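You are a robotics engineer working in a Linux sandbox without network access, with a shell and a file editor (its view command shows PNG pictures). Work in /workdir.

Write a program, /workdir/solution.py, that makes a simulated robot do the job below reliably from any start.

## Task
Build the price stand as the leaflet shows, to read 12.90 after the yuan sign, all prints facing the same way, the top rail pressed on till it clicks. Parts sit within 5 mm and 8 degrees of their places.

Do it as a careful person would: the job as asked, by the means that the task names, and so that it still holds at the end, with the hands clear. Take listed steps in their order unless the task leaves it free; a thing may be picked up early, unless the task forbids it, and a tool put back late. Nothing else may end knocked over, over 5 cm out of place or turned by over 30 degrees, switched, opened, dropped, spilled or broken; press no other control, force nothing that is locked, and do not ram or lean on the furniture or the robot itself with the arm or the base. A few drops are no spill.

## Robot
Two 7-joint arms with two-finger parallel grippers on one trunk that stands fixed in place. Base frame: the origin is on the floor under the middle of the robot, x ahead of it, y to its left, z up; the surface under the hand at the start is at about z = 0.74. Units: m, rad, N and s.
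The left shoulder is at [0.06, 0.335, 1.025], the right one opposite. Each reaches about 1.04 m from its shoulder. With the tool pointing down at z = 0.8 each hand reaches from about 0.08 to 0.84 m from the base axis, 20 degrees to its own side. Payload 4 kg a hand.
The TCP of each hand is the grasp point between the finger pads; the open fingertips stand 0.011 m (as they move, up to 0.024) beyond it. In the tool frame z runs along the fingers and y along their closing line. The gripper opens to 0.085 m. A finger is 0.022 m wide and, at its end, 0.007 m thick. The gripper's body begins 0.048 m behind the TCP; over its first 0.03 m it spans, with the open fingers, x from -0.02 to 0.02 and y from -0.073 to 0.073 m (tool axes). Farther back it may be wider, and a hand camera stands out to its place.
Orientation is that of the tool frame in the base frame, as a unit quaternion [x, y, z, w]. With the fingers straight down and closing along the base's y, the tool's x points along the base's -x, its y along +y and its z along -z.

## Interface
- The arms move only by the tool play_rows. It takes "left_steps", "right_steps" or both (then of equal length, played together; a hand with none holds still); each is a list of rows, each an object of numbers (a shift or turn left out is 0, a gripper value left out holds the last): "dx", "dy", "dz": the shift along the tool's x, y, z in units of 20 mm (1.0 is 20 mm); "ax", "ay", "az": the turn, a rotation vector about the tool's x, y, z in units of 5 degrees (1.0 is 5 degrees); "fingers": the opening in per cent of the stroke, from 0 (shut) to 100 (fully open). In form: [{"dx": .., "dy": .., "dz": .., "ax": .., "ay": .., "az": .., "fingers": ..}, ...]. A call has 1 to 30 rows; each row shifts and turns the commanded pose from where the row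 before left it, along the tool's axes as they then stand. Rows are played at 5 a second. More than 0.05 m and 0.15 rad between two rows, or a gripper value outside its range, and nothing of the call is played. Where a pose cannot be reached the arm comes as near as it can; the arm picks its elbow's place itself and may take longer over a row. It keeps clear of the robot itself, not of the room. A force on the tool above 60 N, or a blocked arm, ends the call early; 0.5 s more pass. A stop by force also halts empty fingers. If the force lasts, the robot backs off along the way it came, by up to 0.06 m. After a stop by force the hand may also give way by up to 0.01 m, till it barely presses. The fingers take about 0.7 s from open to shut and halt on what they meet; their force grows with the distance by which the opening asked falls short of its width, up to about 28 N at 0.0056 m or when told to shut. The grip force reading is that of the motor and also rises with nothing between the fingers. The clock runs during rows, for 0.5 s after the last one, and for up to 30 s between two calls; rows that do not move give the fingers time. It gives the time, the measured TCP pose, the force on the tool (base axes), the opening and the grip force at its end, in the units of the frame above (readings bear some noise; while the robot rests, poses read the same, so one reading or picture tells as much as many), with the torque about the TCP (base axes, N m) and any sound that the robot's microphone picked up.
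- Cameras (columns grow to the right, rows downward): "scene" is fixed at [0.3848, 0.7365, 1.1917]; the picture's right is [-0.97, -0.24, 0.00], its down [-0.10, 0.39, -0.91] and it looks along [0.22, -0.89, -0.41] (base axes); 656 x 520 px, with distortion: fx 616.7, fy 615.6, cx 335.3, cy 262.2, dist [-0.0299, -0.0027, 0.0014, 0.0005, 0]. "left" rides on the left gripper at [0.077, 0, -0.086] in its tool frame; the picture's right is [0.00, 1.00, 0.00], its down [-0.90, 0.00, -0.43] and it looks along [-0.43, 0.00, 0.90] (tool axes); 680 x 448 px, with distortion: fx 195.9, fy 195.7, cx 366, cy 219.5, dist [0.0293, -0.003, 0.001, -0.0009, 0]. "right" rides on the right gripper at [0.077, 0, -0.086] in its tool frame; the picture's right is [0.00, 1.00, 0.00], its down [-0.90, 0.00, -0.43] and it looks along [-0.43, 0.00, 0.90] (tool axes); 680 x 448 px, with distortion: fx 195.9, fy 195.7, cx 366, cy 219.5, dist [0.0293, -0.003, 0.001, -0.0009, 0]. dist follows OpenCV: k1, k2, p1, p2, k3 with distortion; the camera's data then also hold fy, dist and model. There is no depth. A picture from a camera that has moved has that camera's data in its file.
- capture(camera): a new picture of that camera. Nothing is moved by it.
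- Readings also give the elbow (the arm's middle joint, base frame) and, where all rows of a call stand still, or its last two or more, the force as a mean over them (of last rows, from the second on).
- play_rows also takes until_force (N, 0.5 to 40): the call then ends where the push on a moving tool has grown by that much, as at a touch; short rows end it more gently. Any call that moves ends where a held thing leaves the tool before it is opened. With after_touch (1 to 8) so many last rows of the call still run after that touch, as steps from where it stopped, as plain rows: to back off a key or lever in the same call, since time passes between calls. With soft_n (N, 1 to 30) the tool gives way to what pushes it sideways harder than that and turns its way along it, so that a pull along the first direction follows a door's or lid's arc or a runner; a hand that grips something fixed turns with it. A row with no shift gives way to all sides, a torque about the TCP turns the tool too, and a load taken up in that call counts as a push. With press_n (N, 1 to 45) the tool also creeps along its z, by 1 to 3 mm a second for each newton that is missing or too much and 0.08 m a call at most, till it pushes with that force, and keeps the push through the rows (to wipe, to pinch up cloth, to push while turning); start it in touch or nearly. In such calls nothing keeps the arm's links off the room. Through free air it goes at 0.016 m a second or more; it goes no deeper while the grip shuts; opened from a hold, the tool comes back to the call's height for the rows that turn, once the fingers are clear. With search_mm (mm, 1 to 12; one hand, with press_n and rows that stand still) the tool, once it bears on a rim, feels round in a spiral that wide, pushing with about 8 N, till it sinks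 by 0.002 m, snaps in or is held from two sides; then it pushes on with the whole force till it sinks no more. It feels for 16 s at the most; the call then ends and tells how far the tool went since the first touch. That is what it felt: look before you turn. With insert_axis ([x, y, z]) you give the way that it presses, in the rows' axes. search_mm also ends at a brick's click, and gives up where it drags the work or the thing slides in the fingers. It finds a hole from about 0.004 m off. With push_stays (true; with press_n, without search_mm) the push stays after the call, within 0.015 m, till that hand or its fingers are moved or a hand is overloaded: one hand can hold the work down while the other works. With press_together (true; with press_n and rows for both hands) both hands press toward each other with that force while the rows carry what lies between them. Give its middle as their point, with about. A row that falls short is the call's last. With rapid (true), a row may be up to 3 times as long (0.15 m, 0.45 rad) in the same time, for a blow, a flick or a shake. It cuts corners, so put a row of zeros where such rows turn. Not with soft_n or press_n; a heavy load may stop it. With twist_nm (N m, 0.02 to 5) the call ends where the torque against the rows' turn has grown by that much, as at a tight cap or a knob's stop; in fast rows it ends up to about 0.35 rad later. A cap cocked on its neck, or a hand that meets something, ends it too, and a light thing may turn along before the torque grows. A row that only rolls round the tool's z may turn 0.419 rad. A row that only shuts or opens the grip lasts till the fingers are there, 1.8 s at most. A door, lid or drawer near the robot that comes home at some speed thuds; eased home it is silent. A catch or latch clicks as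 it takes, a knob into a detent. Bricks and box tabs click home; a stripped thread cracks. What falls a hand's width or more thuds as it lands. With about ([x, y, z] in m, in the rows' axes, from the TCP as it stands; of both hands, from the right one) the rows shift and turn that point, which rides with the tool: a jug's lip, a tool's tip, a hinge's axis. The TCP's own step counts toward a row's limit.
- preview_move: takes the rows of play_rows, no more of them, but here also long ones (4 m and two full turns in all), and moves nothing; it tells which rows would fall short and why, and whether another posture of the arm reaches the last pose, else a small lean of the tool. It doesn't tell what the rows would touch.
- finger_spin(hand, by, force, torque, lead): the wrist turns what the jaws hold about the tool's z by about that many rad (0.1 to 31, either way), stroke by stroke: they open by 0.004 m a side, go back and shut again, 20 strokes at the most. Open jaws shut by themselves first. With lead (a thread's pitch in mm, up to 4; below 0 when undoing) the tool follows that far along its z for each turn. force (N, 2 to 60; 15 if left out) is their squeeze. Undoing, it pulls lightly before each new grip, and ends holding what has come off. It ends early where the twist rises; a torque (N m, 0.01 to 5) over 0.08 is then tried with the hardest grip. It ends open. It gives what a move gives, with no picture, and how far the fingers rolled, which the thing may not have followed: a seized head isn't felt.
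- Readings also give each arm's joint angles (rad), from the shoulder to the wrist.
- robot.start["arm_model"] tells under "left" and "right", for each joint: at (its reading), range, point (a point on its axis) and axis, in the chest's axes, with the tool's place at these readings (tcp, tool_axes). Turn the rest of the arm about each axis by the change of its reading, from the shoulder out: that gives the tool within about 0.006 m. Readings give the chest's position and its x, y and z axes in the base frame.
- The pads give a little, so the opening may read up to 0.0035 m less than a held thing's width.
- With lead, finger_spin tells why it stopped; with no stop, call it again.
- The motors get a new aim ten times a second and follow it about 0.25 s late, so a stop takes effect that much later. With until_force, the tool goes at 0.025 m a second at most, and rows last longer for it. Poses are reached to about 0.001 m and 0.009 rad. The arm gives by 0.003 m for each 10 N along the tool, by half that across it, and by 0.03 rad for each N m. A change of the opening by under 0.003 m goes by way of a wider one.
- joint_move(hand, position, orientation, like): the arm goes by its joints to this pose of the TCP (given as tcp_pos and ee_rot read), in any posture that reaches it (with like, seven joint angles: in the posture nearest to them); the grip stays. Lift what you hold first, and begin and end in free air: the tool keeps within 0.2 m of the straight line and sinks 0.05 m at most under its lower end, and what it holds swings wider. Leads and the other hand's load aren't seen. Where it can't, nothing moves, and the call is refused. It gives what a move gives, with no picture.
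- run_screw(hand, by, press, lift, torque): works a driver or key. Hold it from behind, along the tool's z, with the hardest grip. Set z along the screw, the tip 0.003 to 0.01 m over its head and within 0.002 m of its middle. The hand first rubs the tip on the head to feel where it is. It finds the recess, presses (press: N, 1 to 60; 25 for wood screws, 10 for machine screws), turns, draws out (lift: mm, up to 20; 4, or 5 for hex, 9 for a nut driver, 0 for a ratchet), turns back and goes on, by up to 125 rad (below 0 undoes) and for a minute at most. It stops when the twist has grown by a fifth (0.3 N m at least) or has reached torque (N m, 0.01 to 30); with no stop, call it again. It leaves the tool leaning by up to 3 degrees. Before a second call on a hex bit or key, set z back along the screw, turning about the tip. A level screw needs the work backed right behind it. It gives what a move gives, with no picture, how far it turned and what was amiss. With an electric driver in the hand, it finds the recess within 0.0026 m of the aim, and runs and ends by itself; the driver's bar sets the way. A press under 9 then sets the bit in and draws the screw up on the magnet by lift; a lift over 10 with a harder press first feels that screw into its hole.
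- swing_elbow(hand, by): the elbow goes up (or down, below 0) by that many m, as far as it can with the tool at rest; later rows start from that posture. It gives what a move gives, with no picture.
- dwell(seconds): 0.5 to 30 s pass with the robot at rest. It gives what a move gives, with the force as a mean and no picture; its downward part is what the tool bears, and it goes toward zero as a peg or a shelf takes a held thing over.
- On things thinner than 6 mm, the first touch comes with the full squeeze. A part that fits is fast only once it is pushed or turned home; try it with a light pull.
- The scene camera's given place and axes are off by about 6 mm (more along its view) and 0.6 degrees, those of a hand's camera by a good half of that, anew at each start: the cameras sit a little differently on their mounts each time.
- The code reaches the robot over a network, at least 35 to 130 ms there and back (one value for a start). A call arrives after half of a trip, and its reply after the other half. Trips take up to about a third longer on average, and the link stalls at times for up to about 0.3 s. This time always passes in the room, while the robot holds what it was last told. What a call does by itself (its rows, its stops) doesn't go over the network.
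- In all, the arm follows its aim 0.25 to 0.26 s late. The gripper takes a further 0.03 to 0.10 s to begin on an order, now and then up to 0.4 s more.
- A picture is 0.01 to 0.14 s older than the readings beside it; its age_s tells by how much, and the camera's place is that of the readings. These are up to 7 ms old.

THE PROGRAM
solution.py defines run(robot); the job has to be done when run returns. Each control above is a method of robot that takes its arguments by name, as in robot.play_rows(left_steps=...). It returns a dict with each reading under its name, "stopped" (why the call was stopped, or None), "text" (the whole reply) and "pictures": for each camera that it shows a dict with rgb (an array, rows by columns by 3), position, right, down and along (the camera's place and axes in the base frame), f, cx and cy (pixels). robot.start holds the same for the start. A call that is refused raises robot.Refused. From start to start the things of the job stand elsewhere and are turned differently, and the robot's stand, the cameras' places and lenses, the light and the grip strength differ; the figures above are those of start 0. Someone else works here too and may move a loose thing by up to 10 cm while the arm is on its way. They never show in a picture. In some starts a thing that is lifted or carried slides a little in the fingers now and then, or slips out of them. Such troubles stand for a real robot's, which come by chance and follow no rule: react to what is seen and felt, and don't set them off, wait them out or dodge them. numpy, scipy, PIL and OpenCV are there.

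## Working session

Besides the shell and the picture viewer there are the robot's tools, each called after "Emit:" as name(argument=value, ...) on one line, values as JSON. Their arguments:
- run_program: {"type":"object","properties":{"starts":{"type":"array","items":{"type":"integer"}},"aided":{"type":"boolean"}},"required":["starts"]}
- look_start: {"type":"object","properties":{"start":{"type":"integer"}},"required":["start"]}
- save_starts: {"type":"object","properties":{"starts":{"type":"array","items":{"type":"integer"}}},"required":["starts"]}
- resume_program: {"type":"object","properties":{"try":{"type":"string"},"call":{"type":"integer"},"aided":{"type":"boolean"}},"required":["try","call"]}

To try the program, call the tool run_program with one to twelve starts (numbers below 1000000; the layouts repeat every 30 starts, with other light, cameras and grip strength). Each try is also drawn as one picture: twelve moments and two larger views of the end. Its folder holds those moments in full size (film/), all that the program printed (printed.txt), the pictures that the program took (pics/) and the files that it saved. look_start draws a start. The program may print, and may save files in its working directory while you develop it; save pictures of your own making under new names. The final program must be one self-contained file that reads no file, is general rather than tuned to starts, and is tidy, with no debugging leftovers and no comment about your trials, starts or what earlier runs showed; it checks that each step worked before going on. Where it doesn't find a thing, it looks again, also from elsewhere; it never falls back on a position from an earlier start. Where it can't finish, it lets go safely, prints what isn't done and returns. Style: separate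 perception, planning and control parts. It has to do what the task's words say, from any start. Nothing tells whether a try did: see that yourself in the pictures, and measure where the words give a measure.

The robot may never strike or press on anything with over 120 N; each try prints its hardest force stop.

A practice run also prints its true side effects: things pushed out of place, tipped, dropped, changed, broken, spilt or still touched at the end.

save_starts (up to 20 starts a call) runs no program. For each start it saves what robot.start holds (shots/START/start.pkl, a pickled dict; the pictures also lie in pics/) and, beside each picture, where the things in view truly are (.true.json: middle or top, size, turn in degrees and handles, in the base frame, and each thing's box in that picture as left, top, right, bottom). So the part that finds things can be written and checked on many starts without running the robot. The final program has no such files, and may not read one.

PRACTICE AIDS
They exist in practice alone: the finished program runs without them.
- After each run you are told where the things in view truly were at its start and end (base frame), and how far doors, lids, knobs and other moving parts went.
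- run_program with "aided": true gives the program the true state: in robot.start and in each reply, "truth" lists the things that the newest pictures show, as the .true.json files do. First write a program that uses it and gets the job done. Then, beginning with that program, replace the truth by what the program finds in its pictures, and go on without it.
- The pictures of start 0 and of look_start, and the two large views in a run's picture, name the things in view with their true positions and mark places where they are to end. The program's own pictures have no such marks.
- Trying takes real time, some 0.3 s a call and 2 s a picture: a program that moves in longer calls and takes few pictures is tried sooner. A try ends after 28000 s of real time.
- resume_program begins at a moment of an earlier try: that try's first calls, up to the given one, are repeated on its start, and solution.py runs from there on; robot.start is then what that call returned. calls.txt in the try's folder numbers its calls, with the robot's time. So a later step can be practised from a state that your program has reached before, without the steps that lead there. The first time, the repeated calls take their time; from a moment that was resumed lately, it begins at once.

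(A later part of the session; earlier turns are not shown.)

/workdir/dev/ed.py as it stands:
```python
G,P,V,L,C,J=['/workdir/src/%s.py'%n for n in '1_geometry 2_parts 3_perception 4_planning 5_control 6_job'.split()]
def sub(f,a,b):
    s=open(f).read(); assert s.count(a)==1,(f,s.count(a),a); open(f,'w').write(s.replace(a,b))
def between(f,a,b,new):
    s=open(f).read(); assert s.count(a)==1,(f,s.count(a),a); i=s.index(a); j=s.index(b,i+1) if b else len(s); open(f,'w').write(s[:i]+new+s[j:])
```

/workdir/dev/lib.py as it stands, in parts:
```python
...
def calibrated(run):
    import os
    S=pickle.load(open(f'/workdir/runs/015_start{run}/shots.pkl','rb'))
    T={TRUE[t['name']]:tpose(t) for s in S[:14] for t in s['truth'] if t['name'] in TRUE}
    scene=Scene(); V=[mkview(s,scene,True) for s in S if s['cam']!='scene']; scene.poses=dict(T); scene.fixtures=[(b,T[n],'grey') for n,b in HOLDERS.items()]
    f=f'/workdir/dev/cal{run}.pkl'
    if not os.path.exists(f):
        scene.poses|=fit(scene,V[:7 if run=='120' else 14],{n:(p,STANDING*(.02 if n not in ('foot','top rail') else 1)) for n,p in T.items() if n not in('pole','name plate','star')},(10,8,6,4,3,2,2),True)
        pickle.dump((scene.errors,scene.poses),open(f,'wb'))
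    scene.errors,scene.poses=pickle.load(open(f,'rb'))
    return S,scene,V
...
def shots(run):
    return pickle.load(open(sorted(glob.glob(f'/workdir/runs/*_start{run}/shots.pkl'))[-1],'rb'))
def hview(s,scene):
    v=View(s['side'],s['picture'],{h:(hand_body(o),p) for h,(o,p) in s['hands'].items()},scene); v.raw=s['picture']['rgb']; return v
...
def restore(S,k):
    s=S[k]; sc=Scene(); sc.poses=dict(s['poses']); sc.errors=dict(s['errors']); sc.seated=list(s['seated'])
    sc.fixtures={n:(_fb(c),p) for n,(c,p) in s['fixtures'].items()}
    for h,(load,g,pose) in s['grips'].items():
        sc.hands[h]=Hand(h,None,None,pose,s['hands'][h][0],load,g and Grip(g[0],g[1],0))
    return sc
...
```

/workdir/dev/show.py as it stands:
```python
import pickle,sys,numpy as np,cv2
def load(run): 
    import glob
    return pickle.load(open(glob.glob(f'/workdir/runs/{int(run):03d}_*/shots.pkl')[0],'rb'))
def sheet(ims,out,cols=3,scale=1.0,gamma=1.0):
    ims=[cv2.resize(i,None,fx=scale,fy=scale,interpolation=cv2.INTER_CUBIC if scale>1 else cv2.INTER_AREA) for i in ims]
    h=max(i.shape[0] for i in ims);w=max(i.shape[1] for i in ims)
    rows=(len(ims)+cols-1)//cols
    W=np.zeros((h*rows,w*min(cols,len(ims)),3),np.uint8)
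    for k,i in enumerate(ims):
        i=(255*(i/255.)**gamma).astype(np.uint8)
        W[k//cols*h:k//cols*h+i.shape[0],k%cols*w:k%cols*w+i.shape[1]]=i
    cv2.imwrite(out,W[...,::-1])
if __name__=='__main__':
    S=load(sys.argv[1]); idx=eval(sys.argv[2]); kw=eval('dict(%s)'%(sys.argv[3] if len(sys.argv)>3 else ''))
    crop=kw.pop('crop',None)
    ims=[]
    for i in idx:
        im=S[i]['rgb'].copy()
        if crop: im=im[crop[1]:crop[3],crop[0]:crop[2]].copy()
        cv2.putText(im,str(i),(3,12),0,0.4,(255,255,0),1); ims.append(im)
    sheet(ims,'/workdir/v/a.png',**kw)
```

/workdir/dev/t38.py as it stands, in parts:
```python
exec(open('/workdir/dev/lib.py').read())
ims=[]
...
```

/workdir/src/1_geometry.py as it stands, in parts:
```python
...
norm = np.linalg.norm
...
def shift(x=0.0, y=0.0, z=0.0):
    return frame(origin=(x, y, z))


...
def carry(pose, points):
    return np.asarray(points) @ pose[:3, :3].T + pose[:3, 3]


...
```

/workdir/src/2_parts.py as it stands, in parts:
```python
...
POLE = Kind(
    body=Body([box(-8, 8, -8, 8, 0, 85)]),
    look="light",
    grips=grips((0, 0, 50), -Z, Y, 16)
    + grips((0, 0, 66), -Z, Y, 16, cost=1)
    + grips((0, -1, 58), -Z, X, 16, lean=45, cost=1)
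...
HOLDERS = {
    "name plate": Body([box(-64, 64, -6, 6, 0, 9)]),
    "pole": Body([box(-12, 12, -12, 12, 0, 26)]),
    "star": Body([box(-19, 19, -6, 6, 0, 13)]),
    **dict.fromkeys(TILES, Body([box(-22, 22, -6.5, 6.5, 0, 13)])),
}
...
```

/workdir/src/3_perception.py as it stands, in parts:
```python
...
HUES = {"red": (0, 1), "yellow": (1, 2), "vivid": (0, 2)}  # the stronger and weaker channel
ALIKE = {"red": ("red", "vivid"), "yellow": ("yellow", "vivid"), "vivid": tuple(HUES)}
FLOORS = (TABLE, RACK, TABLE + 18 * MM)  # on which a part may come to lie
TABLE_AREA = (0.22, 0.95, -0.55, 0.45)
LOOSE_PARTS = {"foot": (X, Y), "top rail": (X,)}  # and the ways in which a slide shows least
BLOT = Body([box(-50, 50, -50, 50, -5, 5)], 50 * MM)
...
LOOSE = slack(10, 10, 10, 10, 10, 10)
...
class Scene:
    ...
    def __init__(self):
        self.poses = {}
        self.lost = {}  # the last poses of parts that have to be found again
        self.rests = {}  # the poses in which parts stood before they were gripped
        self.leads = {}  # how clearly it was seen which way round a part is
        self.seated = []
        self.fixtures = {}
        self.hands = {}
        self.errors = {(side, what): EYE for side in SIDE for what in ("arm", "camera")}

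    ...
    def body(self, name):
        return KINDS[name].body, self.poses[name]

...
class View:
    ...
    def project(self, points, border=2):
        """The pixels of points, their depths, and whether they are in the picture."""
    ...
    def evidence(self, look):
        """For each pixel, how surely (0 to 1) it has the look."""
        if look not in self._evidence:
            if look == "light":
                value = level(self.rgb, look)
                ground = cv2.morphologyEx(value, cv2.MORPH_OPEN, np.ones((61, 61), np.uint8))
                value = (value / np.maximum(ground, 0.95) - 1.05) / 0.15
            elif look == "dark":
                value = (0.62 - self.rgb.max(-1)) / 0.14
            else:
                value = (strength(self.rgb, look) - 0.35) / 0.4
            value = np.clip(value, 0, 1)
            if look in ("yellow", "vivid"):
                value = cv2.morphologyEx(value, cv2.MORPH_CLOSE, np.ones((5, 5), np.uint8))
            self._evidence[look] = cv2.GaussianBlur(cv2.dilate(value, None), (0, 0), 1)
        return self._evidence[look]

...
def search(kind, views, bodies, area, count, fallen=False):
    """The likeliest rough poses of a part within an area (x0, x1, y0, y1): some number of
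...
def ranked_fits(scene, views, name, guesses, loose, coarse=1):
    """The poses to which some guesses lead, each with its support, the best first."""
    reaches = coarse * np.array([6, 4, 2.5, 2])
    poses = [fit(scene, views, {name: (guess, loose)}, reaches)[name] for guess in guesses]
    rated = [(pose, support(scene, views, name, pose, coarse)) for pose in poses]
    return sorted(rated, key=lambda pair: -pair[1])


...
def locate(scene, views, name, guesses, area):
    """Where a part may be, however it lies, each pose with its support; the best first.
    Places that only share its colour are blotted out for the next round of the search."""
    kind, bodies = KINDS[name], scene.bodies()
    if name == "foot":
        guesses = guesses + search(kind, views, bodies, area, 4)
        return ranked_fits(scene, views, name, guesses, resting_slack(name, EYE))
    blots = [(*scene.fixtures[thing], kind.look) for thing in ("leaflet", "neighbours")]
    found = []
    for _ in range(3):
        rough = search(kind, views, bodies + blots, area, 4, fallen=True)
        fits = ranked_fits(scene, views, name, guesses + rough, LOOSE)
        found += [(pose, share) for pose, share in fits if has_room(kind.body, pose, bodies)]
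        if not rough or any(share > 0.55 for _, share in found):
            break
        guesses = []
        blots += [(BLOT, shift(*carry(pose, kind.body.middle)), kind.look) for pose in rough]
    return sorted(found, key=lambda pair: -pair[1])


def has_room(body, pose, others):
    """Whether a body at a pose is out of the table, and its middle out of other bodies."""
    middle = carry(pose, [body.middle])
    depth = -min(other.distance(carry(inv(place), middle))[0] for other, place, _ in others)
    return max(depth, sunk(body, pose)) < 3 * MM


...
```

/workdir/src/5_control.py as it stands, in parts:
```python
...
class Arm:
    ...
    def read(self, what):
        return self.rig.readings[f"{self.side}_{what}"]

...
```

View /workdir/v/a.png

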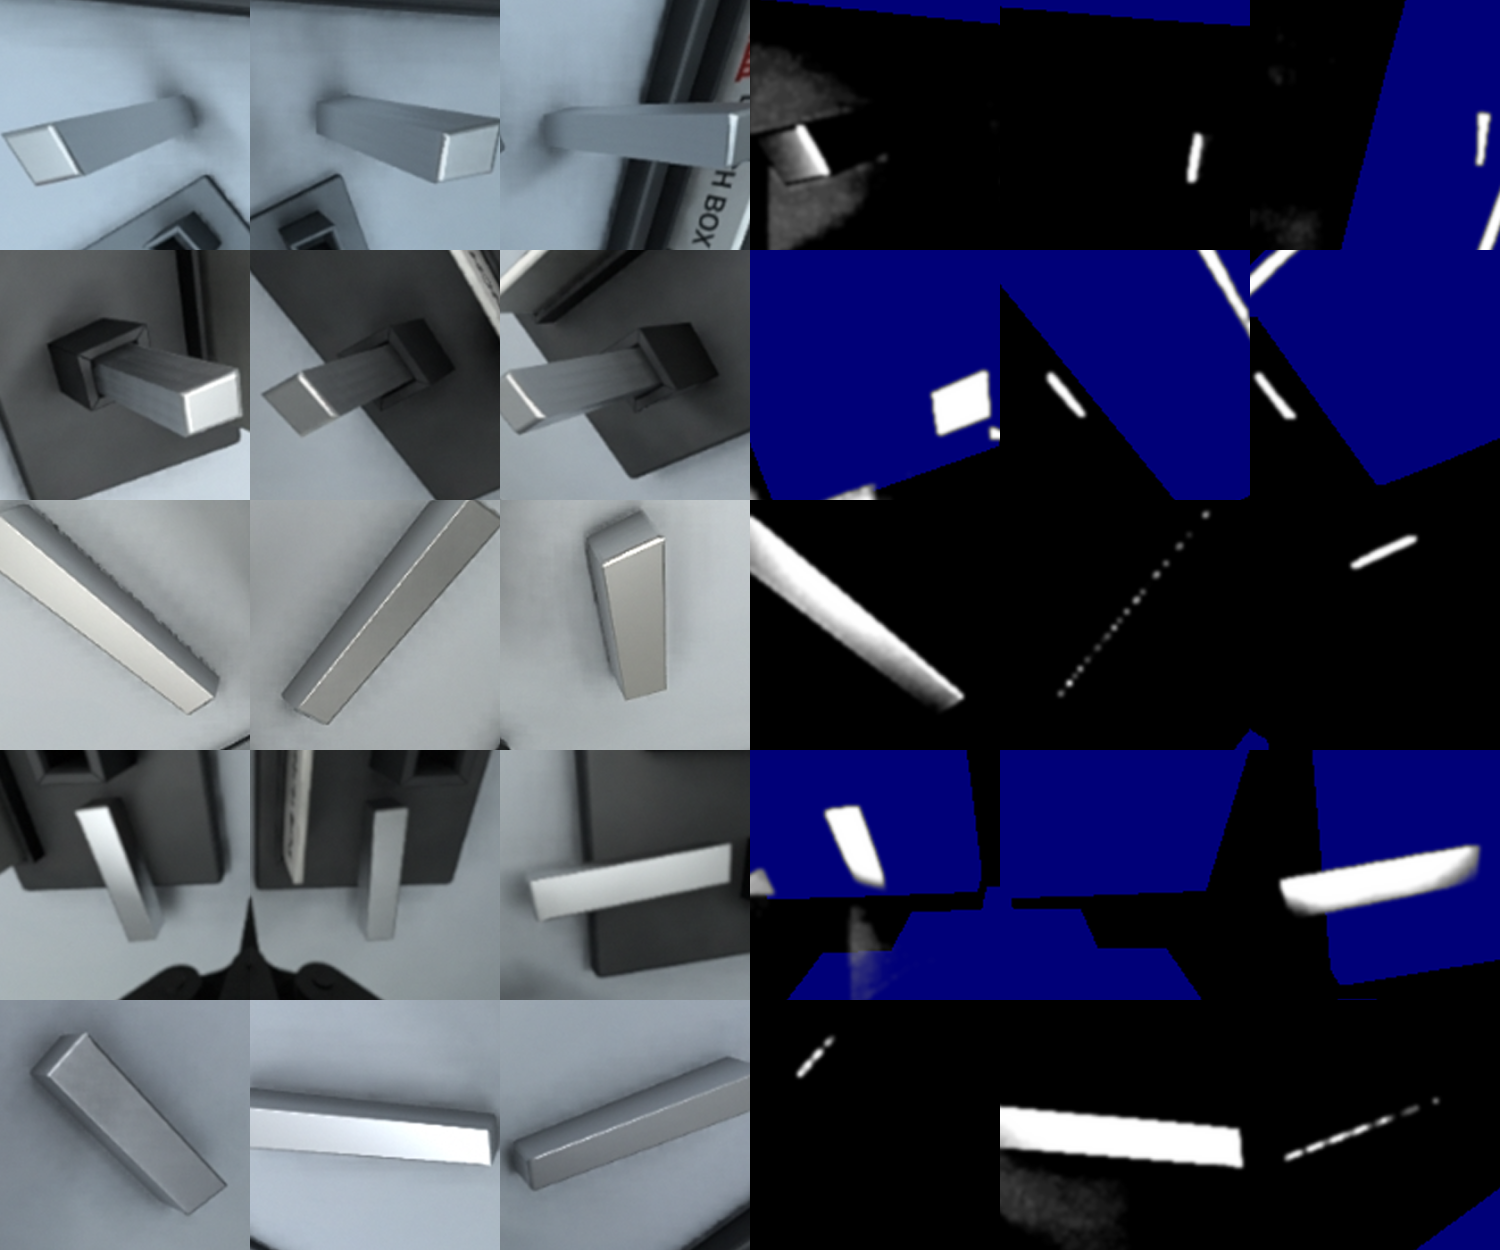

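```bash
cd /workdir; cat > /tmp/e.py <<'E'
exec(open('/workdir/dev/ed.py').read())
sub(V,'''            elif look == "dark":
                value = (0.62''','''            elif look == "odd":
                value = np.clip(160 * self.rgb.mean(-1), 8, 255).astype(np.uint8)
                value = (abs(np.log(value / cv2.medianBlur(value, 61))) - 0.07) / 0.1
                value = value.astype(np.float32)
            elif look == "dark":
                value = (0.62''')
sub(V,'''ALIKE = {"red": ("red", "vivid"), "yellow": ("yellow", "vivid"), "vivid": tuple(HUES)}
''','''ALIKE = {"red": ("red", "vivid"), "yellow": ("yellow", "vivid"), "vivid": tuple(HUES)}
ALIKE["odd"] = ("odd", "light", *HUES)  # odd: lighter or darker than what is round it
''')
between(V,'''    blots = [(*scene.fixtures[thing], kind.look)''','''    return sorted(found''','''    things = ["leaflet", "neighbours"]
    if name == "pole":
        kind = replace(kind, look="odd")
        things += ["peg", *(f"holder of {other}" for other in HOLDERS)]
    blots, found = [(*scene.fixtures[thing], kind.look) for thing in things], []
    for _ in range(3):
        rough = search(kind, views, bodies + blots, area, 4, fallen=True)
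        fits = ranked_fits(scene, views, name, guesses + rough, LOOSE)
        found += [(pose, share) for pose, share in fits if has_room(kind.body, pose, bodies)]
        if not rough or any(share > 0.55 for _, share in found):
            break
        guesses = []
        blots += [(BLOT, shift(*carry(pose, kind.body.middle)), kind.look) for pose in rough]
''')
E
cp src/3_perception.py /tmp/v_before.py; python3 /tmp/e.py; cat > dev/t39.py <<'E'
exec(open('/workdir/dev/lib.py').read())
import re
if len(sys.argv)>1: exec(open(sys.argv[1]).read())
for d in sorted(glob.glob('/workdir/runs/02[0-3]_start*')):
    try: S=pickle.load(open(d+'/shots.pkl','rb'))
    except Exception: continue
    k=0; last=None
    while k<len(S)-2:
        ks=[k,k+1,k+2]
        tr=[S[j]['truth']['pole'] for j in ks if 'pole' in S[j]['truth']]
        if k<10 or any('pole' in S[j]['poses'] for j in ks) or not tr or 'fixtures' not in S[k] or 'leaflet' not in S[k]['fixtures']: k+=1; continue
        c=np.array(tr[-1]['centre']); sc=restore(S,ks[-1]); V=[hview(S[j],sc) for j in ks]
        k+=3
        if sum(v.project(c[None],30)[2][0] and v.project(c[None])[0][0,1]<260 for v in V)<2: continue
        t=time.time(); f=locate(sc,V,'pole',[],np.repeat(c[:2]+.02,2)+[-.3,.3,-.3,.3]); t=time.time()-t
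        e=[norm(carry(q,POLE.body.middle)-c)*1000 for q,_ in f[:2]]
        print(d[-12:],ks[0],tr[-1]['tilt'],[(round(float(s),2),round(x)) for (_,s),x in zip(f,e)],round(t,1),'' if f and min(e)<20 else '<<<',flush=True)
E
OMP_NUM_THREADS=1 python3 dev/t39.py /tmp/v_before.py > /tmp/a3 2>&1 & OMP_NUM_THREADS=1 python3 dev/t39.py > /tmp/a2 2>&1; wait; paste /tmp/a3 /tmp/a2 | cut -c1-170
```

```text
021_start331 29 0 [(0.73, 2), (0.61, 384)] 0.8 	021_start331 29 0 [(0.58, 11), (0.34, 88)] 0.9 
021_start338 39 90 [(0.62, 3), (0.37, 208)] 0.8 	021_start338 39 90 [(0.33, 156), (0.3, 286)] 2.8 <<<
021_start338 48 90 [(0.7, 2), (0.53, 22)] 1.0 	021_start338 48 90 [(0.53, 289), (0.43, 218)] 2.9 <<<
021_start338 51 90 [(0.61, 2), (0.32, 183)] 0.8 	021_start338 51 90 [(0.61, 1), (0.43, 15)] 0.9 
021_start338 61 90 [(0.7, 2), (0.49, 16)] 0.8 	021_start338 61 90 [(0.7, 2), (0.25, 29)] 1.0 
022_start365 22 0 [(0.7, 2), (0.38, 215)] 0.9 	022_start365 22 0 [(0.28, 385), (0.26, 371)] 2.6 <<<
022_start380 43 0 [(0.74, 2), (0.41, 269)] 0.9 	022_start380 43 0 [(0.74, 2), (0.35, 404)] 1.9 
022_start380 61 0 [(0.72, 2), (0.47, 195)] 1.7 	022_start380 61 0 [(0.45, 94), (0.4, 156)] 2.8 <<<
022_start380 69 0 [(0.73, 2), (0.32, 187)] 0.9 	022_start380 69 0 [(0.36, 275), (0.34, 278)] 2.6 <<<
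022_start380 77 0 [(0.43, 199), (0.42, 6)] 2.4 	022_start380 77 0 [(0.46, 94), (0.39, 86)] 2.6 <<<
022_start380 85 0 [(0.72, 1), (0.38, 198)] 1.7 	022_start380 85 0 [(0.43, 275), (0.38, 282)] 2.5 <<<
022_start383 47 90 [(0.73, 2), (0.21, 56)] 1.0 	022_start383 47 90 [(0.43, 24), (0.41, 123)] 2.6 <<<
022_start383 53 90 [(0.42, 232), (0.38, 240)] 2.5 <<<	022_start383 53 90 [(0.58, 1)] 0.8 
022_start383 62 90 [(0.66, 3), (0.45, 6)] 0.8 	022_start383 62 90 [(0.67, 3), (0.45, 195)] 0.8 
022_start383 65 90 [(0.63, 3), (0.62, 4)] 0.8 	022_start383 65 90 [(0.63, 3), (0.63, 3)] 0.8 
022_start383 68 90 [(0.73, 2), (0.31, 42)] 0.8 	022_start383 68 90 [(0.74, 2), (0.25, 189)] 0.9 
023_start393 45 90 [(0.23, 145), (0.23, 145)] 2.3 <<<	023_start393 45 90 [(0.68, 168), (0.52, 174)] 0.9 <<<
023_start402 22 90 [(0.64, 352), (0.48, 323)] 1.7 <<<	023_start402 22 90 [(0.67, 2), (0.58, 46)] 0.9 
023_start417 22 90 [(0.66, 1), (0.31, 249)] 1.6 	023_start417 22 90 [(0.66, 1), (0.44, 5)] 0.9 
023_start417 31 90 [(0.66, 2), (0.38, 309)] 0.8 	023_start417 31 90 [(0.57, 313), (0.51, 317)] 1.8 <<<
023_start417 56 90 [(0.68, 1), (0.36, 231)] 1.7 	023_start417 56 90 [(0.67, 2), (0.45, 4)] 0.9 
023_start417 62 90 [(0.62, 2), (0.4, 341)] 0.8 	023_start417 62 90 [(0.47, 314), (0.44, 345)] 2.6 <<<
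023_start417 99 90 [(0.63, 2), (0.35, 353)] 0.8 	023_start417 99 90 [(0.4, 313), (0.38, 334)] 2.7 <<<
```

```bash
cd /workdir; cp /tmp/v_before.py src/3_perception.py; grep -c '"odd"' src/3_perception.py; grep -n "leniency" src/3_perception.py; sed -n 120,527p src/4_planning.py
```

```text
0
248:    leniency = 2 if fallen and kind.look == "light" else 6
259:            return (inside**2).mean(1) - (outside**leniency).mean(1) - 0.3 * tilt
    def __init__(self, bodies, floor=TABLE, margin=15 * MM):
        heights = np.full(self.SIZE[::-1], floor, np.float32)
        solids = [corners for body, pose, *_ in bodies for corners in carry(pose, body.corners)]
        for corners in sorted(solids, key=lambda corners: corners[:, 2].max()):
            top = max(corners[:, 2].max(), floor)
            cv2.fillConvexPoly(heights, cv2.convexHull(self._cells(corners)), top)
        disc = cv2.getStructuringElement(cv2.MORPH_ELLIPSE, [2 * round(margin / self.CELL) + 1] * 2)
        self.heights = cv2.dilate(heights, disc)

    def _cells(self, points):
        cells = ((points[..., :2] - self.CORNER) / self.CELL).round().astype(np.int32)
        return cells.clip(0, self.SIZE - 1).astype(np.int32)

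    def under(self, points):
        cells = self._cells(points)
        return self.heights[cells[..., 1], cells[..., 0]]

    def lowest(self, hand, poses):
        """The heights below which the hand's TCP may not go at these poses."""
        heights = np.zeros(len(poses))
        for (body, pose), margin in zip(hand_bodies(hand, EYE), (12 * MM, HOVER)):
            points = carry(pose, spread(body.points, 450))
            offsets = points @ poses[:, :3, :3].transpose(0, 2, 1)
            needed = self.under(offsets + poses[:, None, :3, 3]) - offsets[..., 2]
            heights = np.maximum(heights, needed.max(1) + margin)
        return heights


def arch(heights):
    """The lowest concave line over a row of heights."""
    corners = [0]
    while corners[-1] < len(heights) - 1:
        rest = heights[corners[-1] + 1 :] - heights[corners[-1]]
        corners.append(corners[-1] + 1 + (rest / np.arange(1, len(rest) + 1)).argmax())
    return np.interp(np.arange(len(heights)), corners, heights[corners])


def tracks(start, goal):
    """Ways between two coordinates: straight or bowed toward the robot, turning either way
    round, early, late or all along."""
    middle = (start[:3] + goal[:3]) / 2
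    bows = [middle, middle - 0.12 * X, start[:3] - 0.15 * X, goal[:3] - 0.15 * X]
    swing = (goal[5] - start[5] + np.pi) % (2 * np.pi) - np.pi
    for bow, yaw in itertools.product(bows, (swing, swing - np.copysign(2 * np.pi, swing))):
        change = np.r_[goal[3:5] - start[3:5], yaw]
        length = 2 * max(norm(bow - start[:3]), norm(goal[:3] - bow))
        angle = norm(change[:2]) + abs(yaw)
        for begin, end in ((0, 1), (0, 0.6), (0.4, 1)):
            count = int(max(length / 0.018, angle / 0.068 / (end - begin))) + 2
            t = np.linspace(0, 1, count)[:, None]
            places = (1 - t) ** 2 * start[:3] + 2 * t * (1 - t) * bow + t**2 * goal[:3]
            yield np.c_[places, start[3:] + change * np.clip((t - begin) / (end - begin), 0, 1)]


def forearm_points(places):
    return np.linspace(places[Chain.ELBOW], places[Chain.WRIST], 5)


def arm_can_follow(scene, hand, poses):
    """Whether the joints stay in their ranges, and the arm off the wall and the other arm."""
    other = scene.hands[other_side(hand.side)]
    theirs = forearm_points(other.chain.forward(other.angles)[1])
    wall, bench = scene.fixtures.get("wall", (None, None))
    wall_y = carry(bench, wall.high)[1] if wall else -SHOULDER[1] - 0.24
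    low, high = hand.chain.limits
    least = None
    for angles, places in hand.chain.trace(hand.angles, poses):
        mine = forearm_points(places)
        margins = np.r_[
            np.minimum(angles - low, high - angles) - 0.05,
            angles[Chain.ELBOW] - 0.2,
            mine[[0, -1], 1] - wall_y - [0.12, 0.09],
            mine[-1, 0] - 0.19,
            norm(mine[:, None] - theirs, axis=2).min() - 0.13,
        ]
        least = np.minimum(margins - 0.01, 0) if least is None else least
        if (margins < least).any():
            return False
    return True


def route(scene, hand, goal):
    """A low, free way for a hand from over its place to over the goal, as a row of poses;
    None if there is none."""
    relief = Relief(scene.bodies(but=[hand.load]), scene.floor)
    ends, options = np.array([hand.pose, goal]), []
    for track in tracks(*coordinates(ends)):
        poses = poses_at(track)
        heights = relief.lowest(hand, poses)
        heights[[0, -1]] = np.maximum(heights[[0, -1]], ends[:, 2, 3])
        poses[:, 2, 3] = arch(heights)
        options.append((len(poses) / 10 + 30 * poses[:, 2, 3].mean(), poses))
    for _, poses in sorted(options, key=lambda option: option[0]):
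        whole = np.r_[np.linspace(hand.pose, poses[0], 4), poses, np.linspace(poses[-1], goal, 4)]
        if arm_can_follow(scene, hand, whole):
            if apart_from_other_hand(scene, hand, [goal, *poses[:0:-3]]):
                return poses
    return None


def park_pose(side):
    return pointing_down((0.36, 0.37 * SIDE[side], 1.0), 90 * SIDE[side])


def raised_pose(side):
    """Where a hand leaves room for the other arm to reach across."""
    return pointing_down((0.7, 0.38 * SIDE[side], 1.24), 20 * SIDE[side], 45)


def other_hand_at_rest(scene, hand):
    """The other hand's body, and its pose once it has made what room it can."""
    other = scene.hands[other_side(hand.side)]
    return hand_body(STROKE), other.pose if other.load else park_pose(other.side)


def survey_poses(side, second_round):
    """Where a hand goes to see its half of the table from several sides."""
    first = [(0.50, 0.20, 0.95, 15, 30), (0.63, 0.17, 0.95, 15, 20), (0.60, 0.12, 0.95, 90, 0)]
    first += [(0.52, 0.20, 0.95, 180, -10), (0.47, 0.08, 0.95, 90, -25)]
    second = [(0.40, 0.15, 0.97, 15, 25), (0.62, 0.28, 0.95, 60, 20), (0.40, 0.30, 0.97, 120, 0)]
    way = SIDE[side]
    stops = second if second_round else first
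    return [pointing_down((x, y * way, z), yaw * way, pitch) for x, y, z, yaw, pitch in stops]


def viewpoints(scene, hand, target, distance, merit, but=(), zones=()):
    """Poses outside some zones from which a hand's camera sees a point, the best first.
    merit rates them by the directions from the point to the camera."""
    turns = attitudes((0, 15, 30, 42))
    sights = unit(np.array([[0, -0.25, 1], [0.65, -0.25, 1], [-0.65, -0.25, 1]]))
    spots = [carry(MOUNT, distance * share * sight) for sight in sights for share in (1, 1.2, 1.4)]
    poses = shift(*target) @ np.concatenate([turns @ shift(*-spot) for spot in spots])
    poses = poses[np.isfinite(strain(hand.side, poses))]
    eyes = (poses @ MOUNT)[:, :3, 3] - target
    ways = unit(eyes)
    roll = posture(hand.side, poses)[2] - posture(hand.side, hand.pose)[2]
    effort = abs(roll) / 200 + 2 * norm(poses[:, :3, 3] - hand.pose[:3, 3], axis=1)
    costs = strain(hand.side, poses) + effort + lean_of(poses) / 60 - merit(ways)
    costs += 4 * norm(eyes, axis=1) / distance
    relief = Relief(scene.bodies() + [*zones, other_hand_at_rest(scene, hand)], scene.floor)
    costs[relief.lowest(replace(hand, opening=0), poses) + 0.01 > poses[:, 2, 3]] = np.inf
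    for body, pose, _ in scene.bodies(but=but):
        costs += 1.5 * (first_hit(body.planes_at(pose), target, ways) < distance)
    order = np.argsort(costs)[: np.isfinite(costs).sum()]
    return poses[order[apart(poses[order, :3, 3], 0.04, 8)]]


def fresh_angle(views, target):
    """A merit for viewpoints: about half-way up, and across the views that there are."""
    taken = [unit(view.pose[:3, 3] - target) for view in views]

    def merit(ways):
        nearest = np.max([ways @ way for way in taken], axis=0, initial=0.5) if taken else 0
        return -6 * nearest - 12 * (ways[:, 2] - 0.75) ** 2

    return merit


def watch_posts(scene, hand):
    """Poses on its own side from which a hand sees the stand while the other works on it."""
    foot = scene.poses["foot"]

    def merit(ways):
        facing = abs(ways @ foot[:3, 1])
        return 4 * ways[:, 1] * SIDE[hand.side] + 3 * facing - 12 * (ways[:, 2] - 0.5) ** 2

    return viewpoints(scene, hand, carry(foot, 0.11 * Z), 0.26, merit, KINDS, [(WORK_ROOM, foot)])


def is_in_turn(scene, name):
    """Whether a part's seat is ready for it."""
    return name in SEATS and SEATS[name][0] in scene.seated


def can_stand(scene, name):
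    """Whether a part, turned as it is, would stand on the table with its top up."""
    return name in ("cassette", "top rail") and is_upright(scene.poses[name])


def seat_options(scene, side, name, grip):
    """The cost and the part's turn for each way to seat it with a grip, the best first."""
    kind, options = KINDS[name], []
    for twin in kind.twins if grip.seats else ():
        tool = scene.seat(name) @ twin @ grip.pose
        cost = strain(side, [tool, shift(z=kind.depth + HOVER) @ tool]).max()
        if lean_of(tool) < 50 and np.isfinite(cost):
            options.append((cost, twin))
    return sorted(options, key=lambda option: option[0])


def over_seat(scene, hand, twin, height):
    """The pose at which a hand holds its load at a height over the mouth of its seat."""
    return scene.seat(hand.load) @ shift(z=KINDS[hand.load].depth + height) @ twin @ hand.grip.pose


def tamping_pose(scene, name):
    """The hand, and its pose, whose shut fingertips best touch a part's top."""
    top = scene.middle(name) + Z * ((KINDS[name].body.high[2] / 2) + finger_reach(0))
    yaw = heading(scene.seat(name)[:3, 0])
    tools = [(side, pointing_down(top, yaw + angle)) for side in SIDE for angle in (0, 180)]
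    return min(tools, key=lambda pair: strain(*pair))


@lru_cache(None)
def takeovers(name, grip):
    """The grips in which the other hand can take over a part held in this one and seat it, each
    with the turn of the part to which it refers."""
    kind, giver, found = KINDS[name], (hand_body(grip.width + 8 * MM), grip.pose), []
    for twin, other in itertools.product(kind.twins, [g for g in kind.grips if g.seats]):
        taker = hand_body(other.width + 16 * MM), twin @ other.pose
        if -0.6 < taker[1][:3, 2] @ grip.pose[:3, 2] < 0.5 and are_apart([giver], [taker], 2 * MM):
            found.append((twin, other))
    return found


@dataclass
class Grasp:
    side: str
    twin: np.ndarray
    grip: Grip
    opening: float
    approach: float = APPROACH

    def tool(self, part):
        return part @ self.twin @ self.grip.pose


def free_approach(body, tool, others):
    """From how far back a hand that comes down from above can go in to a pose; None if it
    can't get there."""
    if carry(tool, body.corners)[..., 2].min() < TABLE - 1.5 * MM:
        return None
    for back in np.arange(1.5, 130, 13) * MM:
        pose = tool @ shift(z=-back)
        if not are_apart([(body, pose)], others, 0 if back < APPROACH else 2 * MM):
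            return None
        above = ((body, shift(z=height) @ pose) for height in np.arange(0.015, 0.2, 0.015))
        if back > APPROACH and are_apart(above, others, 3 * MM):
            return back
    return None


def grasp_cost(scene, side, name, grip, tool):
    """What speaks against a grip: the arm's strain, its reach across, and the way on."""
    cost = strain(side, [tool, shift(z=APPROACH) @ tool]).max() + grip.cost + lean_of(tool) / 60
    cost -= 4 * SIDE[side] * (tool[1, 3] - scene.poses["foot"][1, 3])
    if not is_in_turn(scene, name) or np.isinf(cost):
        return cost
    seats = seat_options(scene, side, name, grip)
    ends = [scene.seat(name) @ twin @ grip.pose for _, twin in seats]
    rolls = [abs(posture(side, end)[2] - posture(side, tool)[2]) for end in ends]
    detour = 4.0 if seats or can_stand(scene, name) or takeovers(name, grip) else 10.0
    return cost + min((c + roll / 200 for (c, _), roll in zip(seats, rolls)), default=detour)


def grasps(scene, name, extra=lambda tool: 0.0):
    """Yields the free ways to take hold of a part, those that lead on best first."""
    kind, options = KINDS[name], []
    for side, twin, grip in itertools.product(SIDE, kind.twins, kind.grips):
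        tool = scene.poses[name] @ twin @ grip.pose
        if lean_of(tool) < 55 and not scene.hands[side].load:
            cost = grasp_cost(scene, side, name, grip, tool) + extra(tool)
            options += [(cost, side, twin, grip, tool)] if np.isfinite(cost) else []
    others = scene.bodies(but=[name])
    for _, side, twin, grip, tool in sorted(options, key=lambda option: option[0]):
        shut = [(hand_body(grip.width + 2 * MM), tool @ shift(z=-1.5 * MM))]
        if not (grip.seats or are_apart(shut, [scene.body(name), *others], 0)):
            continue
        for opening in grip.width + np.array([20, 12, 7]) * MM:
            approach = free_approach(hand_body(opening), tool, others)
            if approach:
                yield Grasp(side, twin, grip, opening, approach)
                break


def ways_out(scene, name):
    """The shifts along which a lying part can slide to where there is more room, the best
    first."""
    (body, pose), others = scene.body(name), scene.bodies(but=[name])
    around = np.random.default_rng(0).normal(scene.middle(name), 0.05, (400, 3))
    ways = [length * compass(angle) for length in (0.03, 0.07) for angle in range(0, 360, 20)]
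    crowding = Relief(others).under(around + np.array([0 * X, *ways])[:, None]).mean(1)
    raised = shift(z=2 * MM) @ pose
    for k in np.argsort(crowding[1:])[: (crowding < crowding[0]).sum()]:
        path = [(body, shift(*ways[k] * share) @ raised) for share in np.linspace(0.1, 1, 7)]
        if are_apart(path, others, -MM):
            yield ways[k]


def touches(scene, name):
    """Yields the hands, and their poses, whose shut fingertips can bear on a lying part."""
    (body, pose), middle = scene.body(name), scene.middle(name)
    inner = 0.6 * body.corners + 0.4 * body.corners.mean(1, keepdims=True)
    rays = carry(pose, [body.middle, *spread(inner.reshape(-1, 3), 8)]) - middle - 10 * Z
    spots = middle + 10 * Z + rays * first_hit(body.planes_at(pose), middle + 10 * Z, rays)[:, None]
    turns = attitudes((0, 20, 40))
    for tool in turns:
        points = carry(tool, hand_body(0).points)
        tool[:3, 3] = -points[points[:, 2] < points[:, 2].min() + MM].mean(0)
    tools = np.concatenate([shift(*spot) @ turns for spot in spots if np.isfinite(spot).all()])
    common = lean_of(tools) / 30 + 20 * norm(tools[:, :3, 3] - middle, axis=1)
    costs = np.array([common + strain(side, tools) - 4 * SIDE[side] * middle[1] for side in SIDE])
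    for row, k in zip(*np.unravel_index(np.argsort(costs, axis=None)[:2500], costs.shape)):
        if np.isfinite(costs[row, k]) and not scene.hands[list(SIDE)[row]].load:
            yield list(SIDE)[row], tools[k]


def drags(scene, name, tried):
    """Yields ways to draw a part into the open under the fingertips, unlike the shifts that have
    been tried: the hand, its pose on the part, the shift, and how far back it comes and goes."""
    ways = sorted(ways_out(scene, name), key=lambda way: sum(unit(way) @ t > 0.8 for t in tried))
    ways, others = ways[:5], scene.bodies(but=[name])
    for side, tool in touches(scene, name) if ways else ():
        coming = free_approach(hand_body(0), tool, others)
        for way in ways if coming else ():
            path = [(hand_body(0), shift(*way * share) @ tool) for share in np.linspace(0.2, 1, 5)]
            if np.isfinite(strain(side, path[-1][1])) and are_apart(path, others, 0):
                going = free_approach(*path[-1], others)
                if going:
                    yield side, tool, way, max(coming, going)
                    break


def meetings(scene, hand):
    """Yields poses for a hand at which the other can take its load over, with the grasp."""
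    taker, options = other_side(hand.side), []
    middle = carry(inv(hand.grip.pose), KINDS[hand.load].body.middle)
    spots = list(itertools.product((0.38, 0.46, 0.54, 0.62), (-0.2, -0.1, 0, 0.1, 0.2), (0.86, 0.92)))
    turns = attitudes((35, 45, 55)) @ shift(*-middle)
    poses = np.concatenate([shift(*spot) @ turns for spot in spots])
    for twin, grip in takeovers(hand.load, hand.grip):
        seats = seat_options(scene, taker, hand.load, grip)
        theirs = poses @ inv(hand.grip.pose) @ twin @ grip.pose
        width = SIDE[hand.side] * (theirs[:, 1, 2] - poses[:, 1, 2])
        costs = strain(hand.side, poses) + strain(taker, theirs) - 3 * width + 8 * poses[:, 2, 3]
        costs += strain(taker, theirs @ shift(z=-APPROACH)) + (seats[0][0] if seats else 9.0)
        costs += 2 * norm(poses[:, :3, 3] - hand.pose[:3, 3], axis=1)
        grasp = Grasp(taker, twin, grip, grip.width + 16 * MM)
        options += [(costs[k], poses[k], theirs[k], grasp) for k in np.argsort(costs)[:400]]
    relief = Relief(scene.bodies(but=[hand.load]))
    for cost, pose, theirs, grasp in sorted(options, key=lambda option: option[0]):
        pairs = ((hand, pose), (replace(scene.hands[taker], opening=grasp.opening), theirs))
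        if np.isfinite(cost) and all(relief.lowest(h, p[None])[0] + 0.01 < p[2, 3] for h, p in pairs):
            yield pose, grasp


def showings(scene, hand):
    """Yields poses at which a hand holds its load up toward the other hand's side."""
    spots = itertools.product((0.38, 0.46, 0.54, 0.62), (0.05, 0.12, 0.2), (0.9, 0.96))
    poses = np.concatenate([shift(x, y * SIDE[hand.side], z) @ attitudes((70,)) for x, y, z in spots])
    costs = strain(hand.side, poses) + 6 * SIDE[hand.side] * poses[:, 1, 2] + 8 * poses[:, 2, 3]
    costs += 3 * norm(poses[:, :3, 3] - hand.pose[:3, 3], axis=1)
    relief = Relief(scene.bodies(but=[hand.load]))
    for k in np.argsort(costs)[:200]:
        if np.isfinite(costs[k]) and relief.lowest(hand, poses[k : k + 1])[0] + 0.01 < poses[k, 2, 3]:
            yield poses[k]


def pull_to_site(scene):
    """The shift that brings the foot before the gap between the racks, within easy reach of
    both hands; zero if it is near enough."""
    (left, bench), (right, _) = scene.fixtures["left rack"], scene.fixtures["right rack"]
    mouth = carry(bench, (left.low[0], (left.low[1] + right.high[1]) / 2, 0))
    site = np.array([min(mouth[0] - 0.08, 0.47), mouth[1], 0])
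    way = (site - carry(scene.poses["foot"], 12 * MM * Y)) * (X + Y)
    return way * (norm(way) > 0.035)


def building_zones(foot, way):
    """The room that the foot needs on a way, and then the stand and the hands at work on it."""
    stand = Body([box(-120, 120, -70, 70, 0, 20), box(-160, 160, -55, 80, 60, 260)], 10 * MM)
    passed = [(FOOT.body, shift(*way * share) @ foot) for share in np.linspace(0, 1, 5)]
    return [(stand, shift(*way) @ foot), *passed]


def laying_poses(scene, hand):
    """Poses over the origin at which a hand lays its load on the table, and their costs. A part
    that can stand stays level; another may tip over."""
    now = scene.poses[hand.load]
    up = now[:3, abs(now[2, :3]).argmax()]
    level = frame(Rotation.align_vectors(Z, up * np.sign(up[2]))[0].as_matrix() @ hand.pose[:3, :3])
    tools = [(turn("z", yaw) @ level, 0.0) for yaw in range(0, 360, 30) if lean_of(level) < 47]
    if not can_stand(scene, hand.load):
        tools += [(tool, 1.5) for tool in attitudes((0, 20))[::2]]
    for tool, cost in tools:
        low = min(carry(pose, body.corners)[..., 2].min() for body, pose in hand_bodies(hand, tool))
        yield shift(z=TABLE - low) @ tool, cost + gap(tool, hand.pose)[1] / 150


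def free_places(scene, hand, zones):
    """Yields poses at which a hand puts its load on the open table, the handiest first."""
    kind, stands = KINDS[hand.load], can_stand(scene, hand.load)
    spots = itertools.product(np.arange(0.33, 0.7, 0.02), np.arange(-0.4, 0.45, 0.02))
    shifts = np.array([shift(*spot) for spot in spots])
    laid, costs = map(np.array, zip(*laying_poses(scene, hand)))
    tools, costs = (shifts[:, None] @ laid).reshape(-1, 4, 4), np.tile(costs, len(shifts))
    places = tools @ inv(hand.grip.pose)
    costs += strain(hand.side, tools) + 2 * norm((tools - hand.pose)[:, :3, 3], axis=1)
    costs += 5 * norm(places[:, :2, 3] - (0.47, 0.25 * SIDE[hand.side]), axis=1)
    others = scene.bodies(but=[hand.load]) + [*zones, other_hand_at_rest(scene, hand)]
    covered = spread(kind.body.points, 40) @ places[:, :3, :3].transpose(0, 2, 1)
    for margin, price in ((0.02, np.inf), (0.035, 2), (0.05, 1)):
        heights = Relief(others, margin=margin).under(covered + places[:, None, :3, 3])
        costs[heights.max(1) > TABLE + MM] += price
    for k in np.argsort(costs)[: np.isfinite(costs).sum()]:
        poses = [tools[k], places[k] @ kind.grips[0].pose][: 1 + stands]
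        if are_apart([(hand_body(0.06), pose) for pose in poses], others, 0.02):
            yield tools[k]
```

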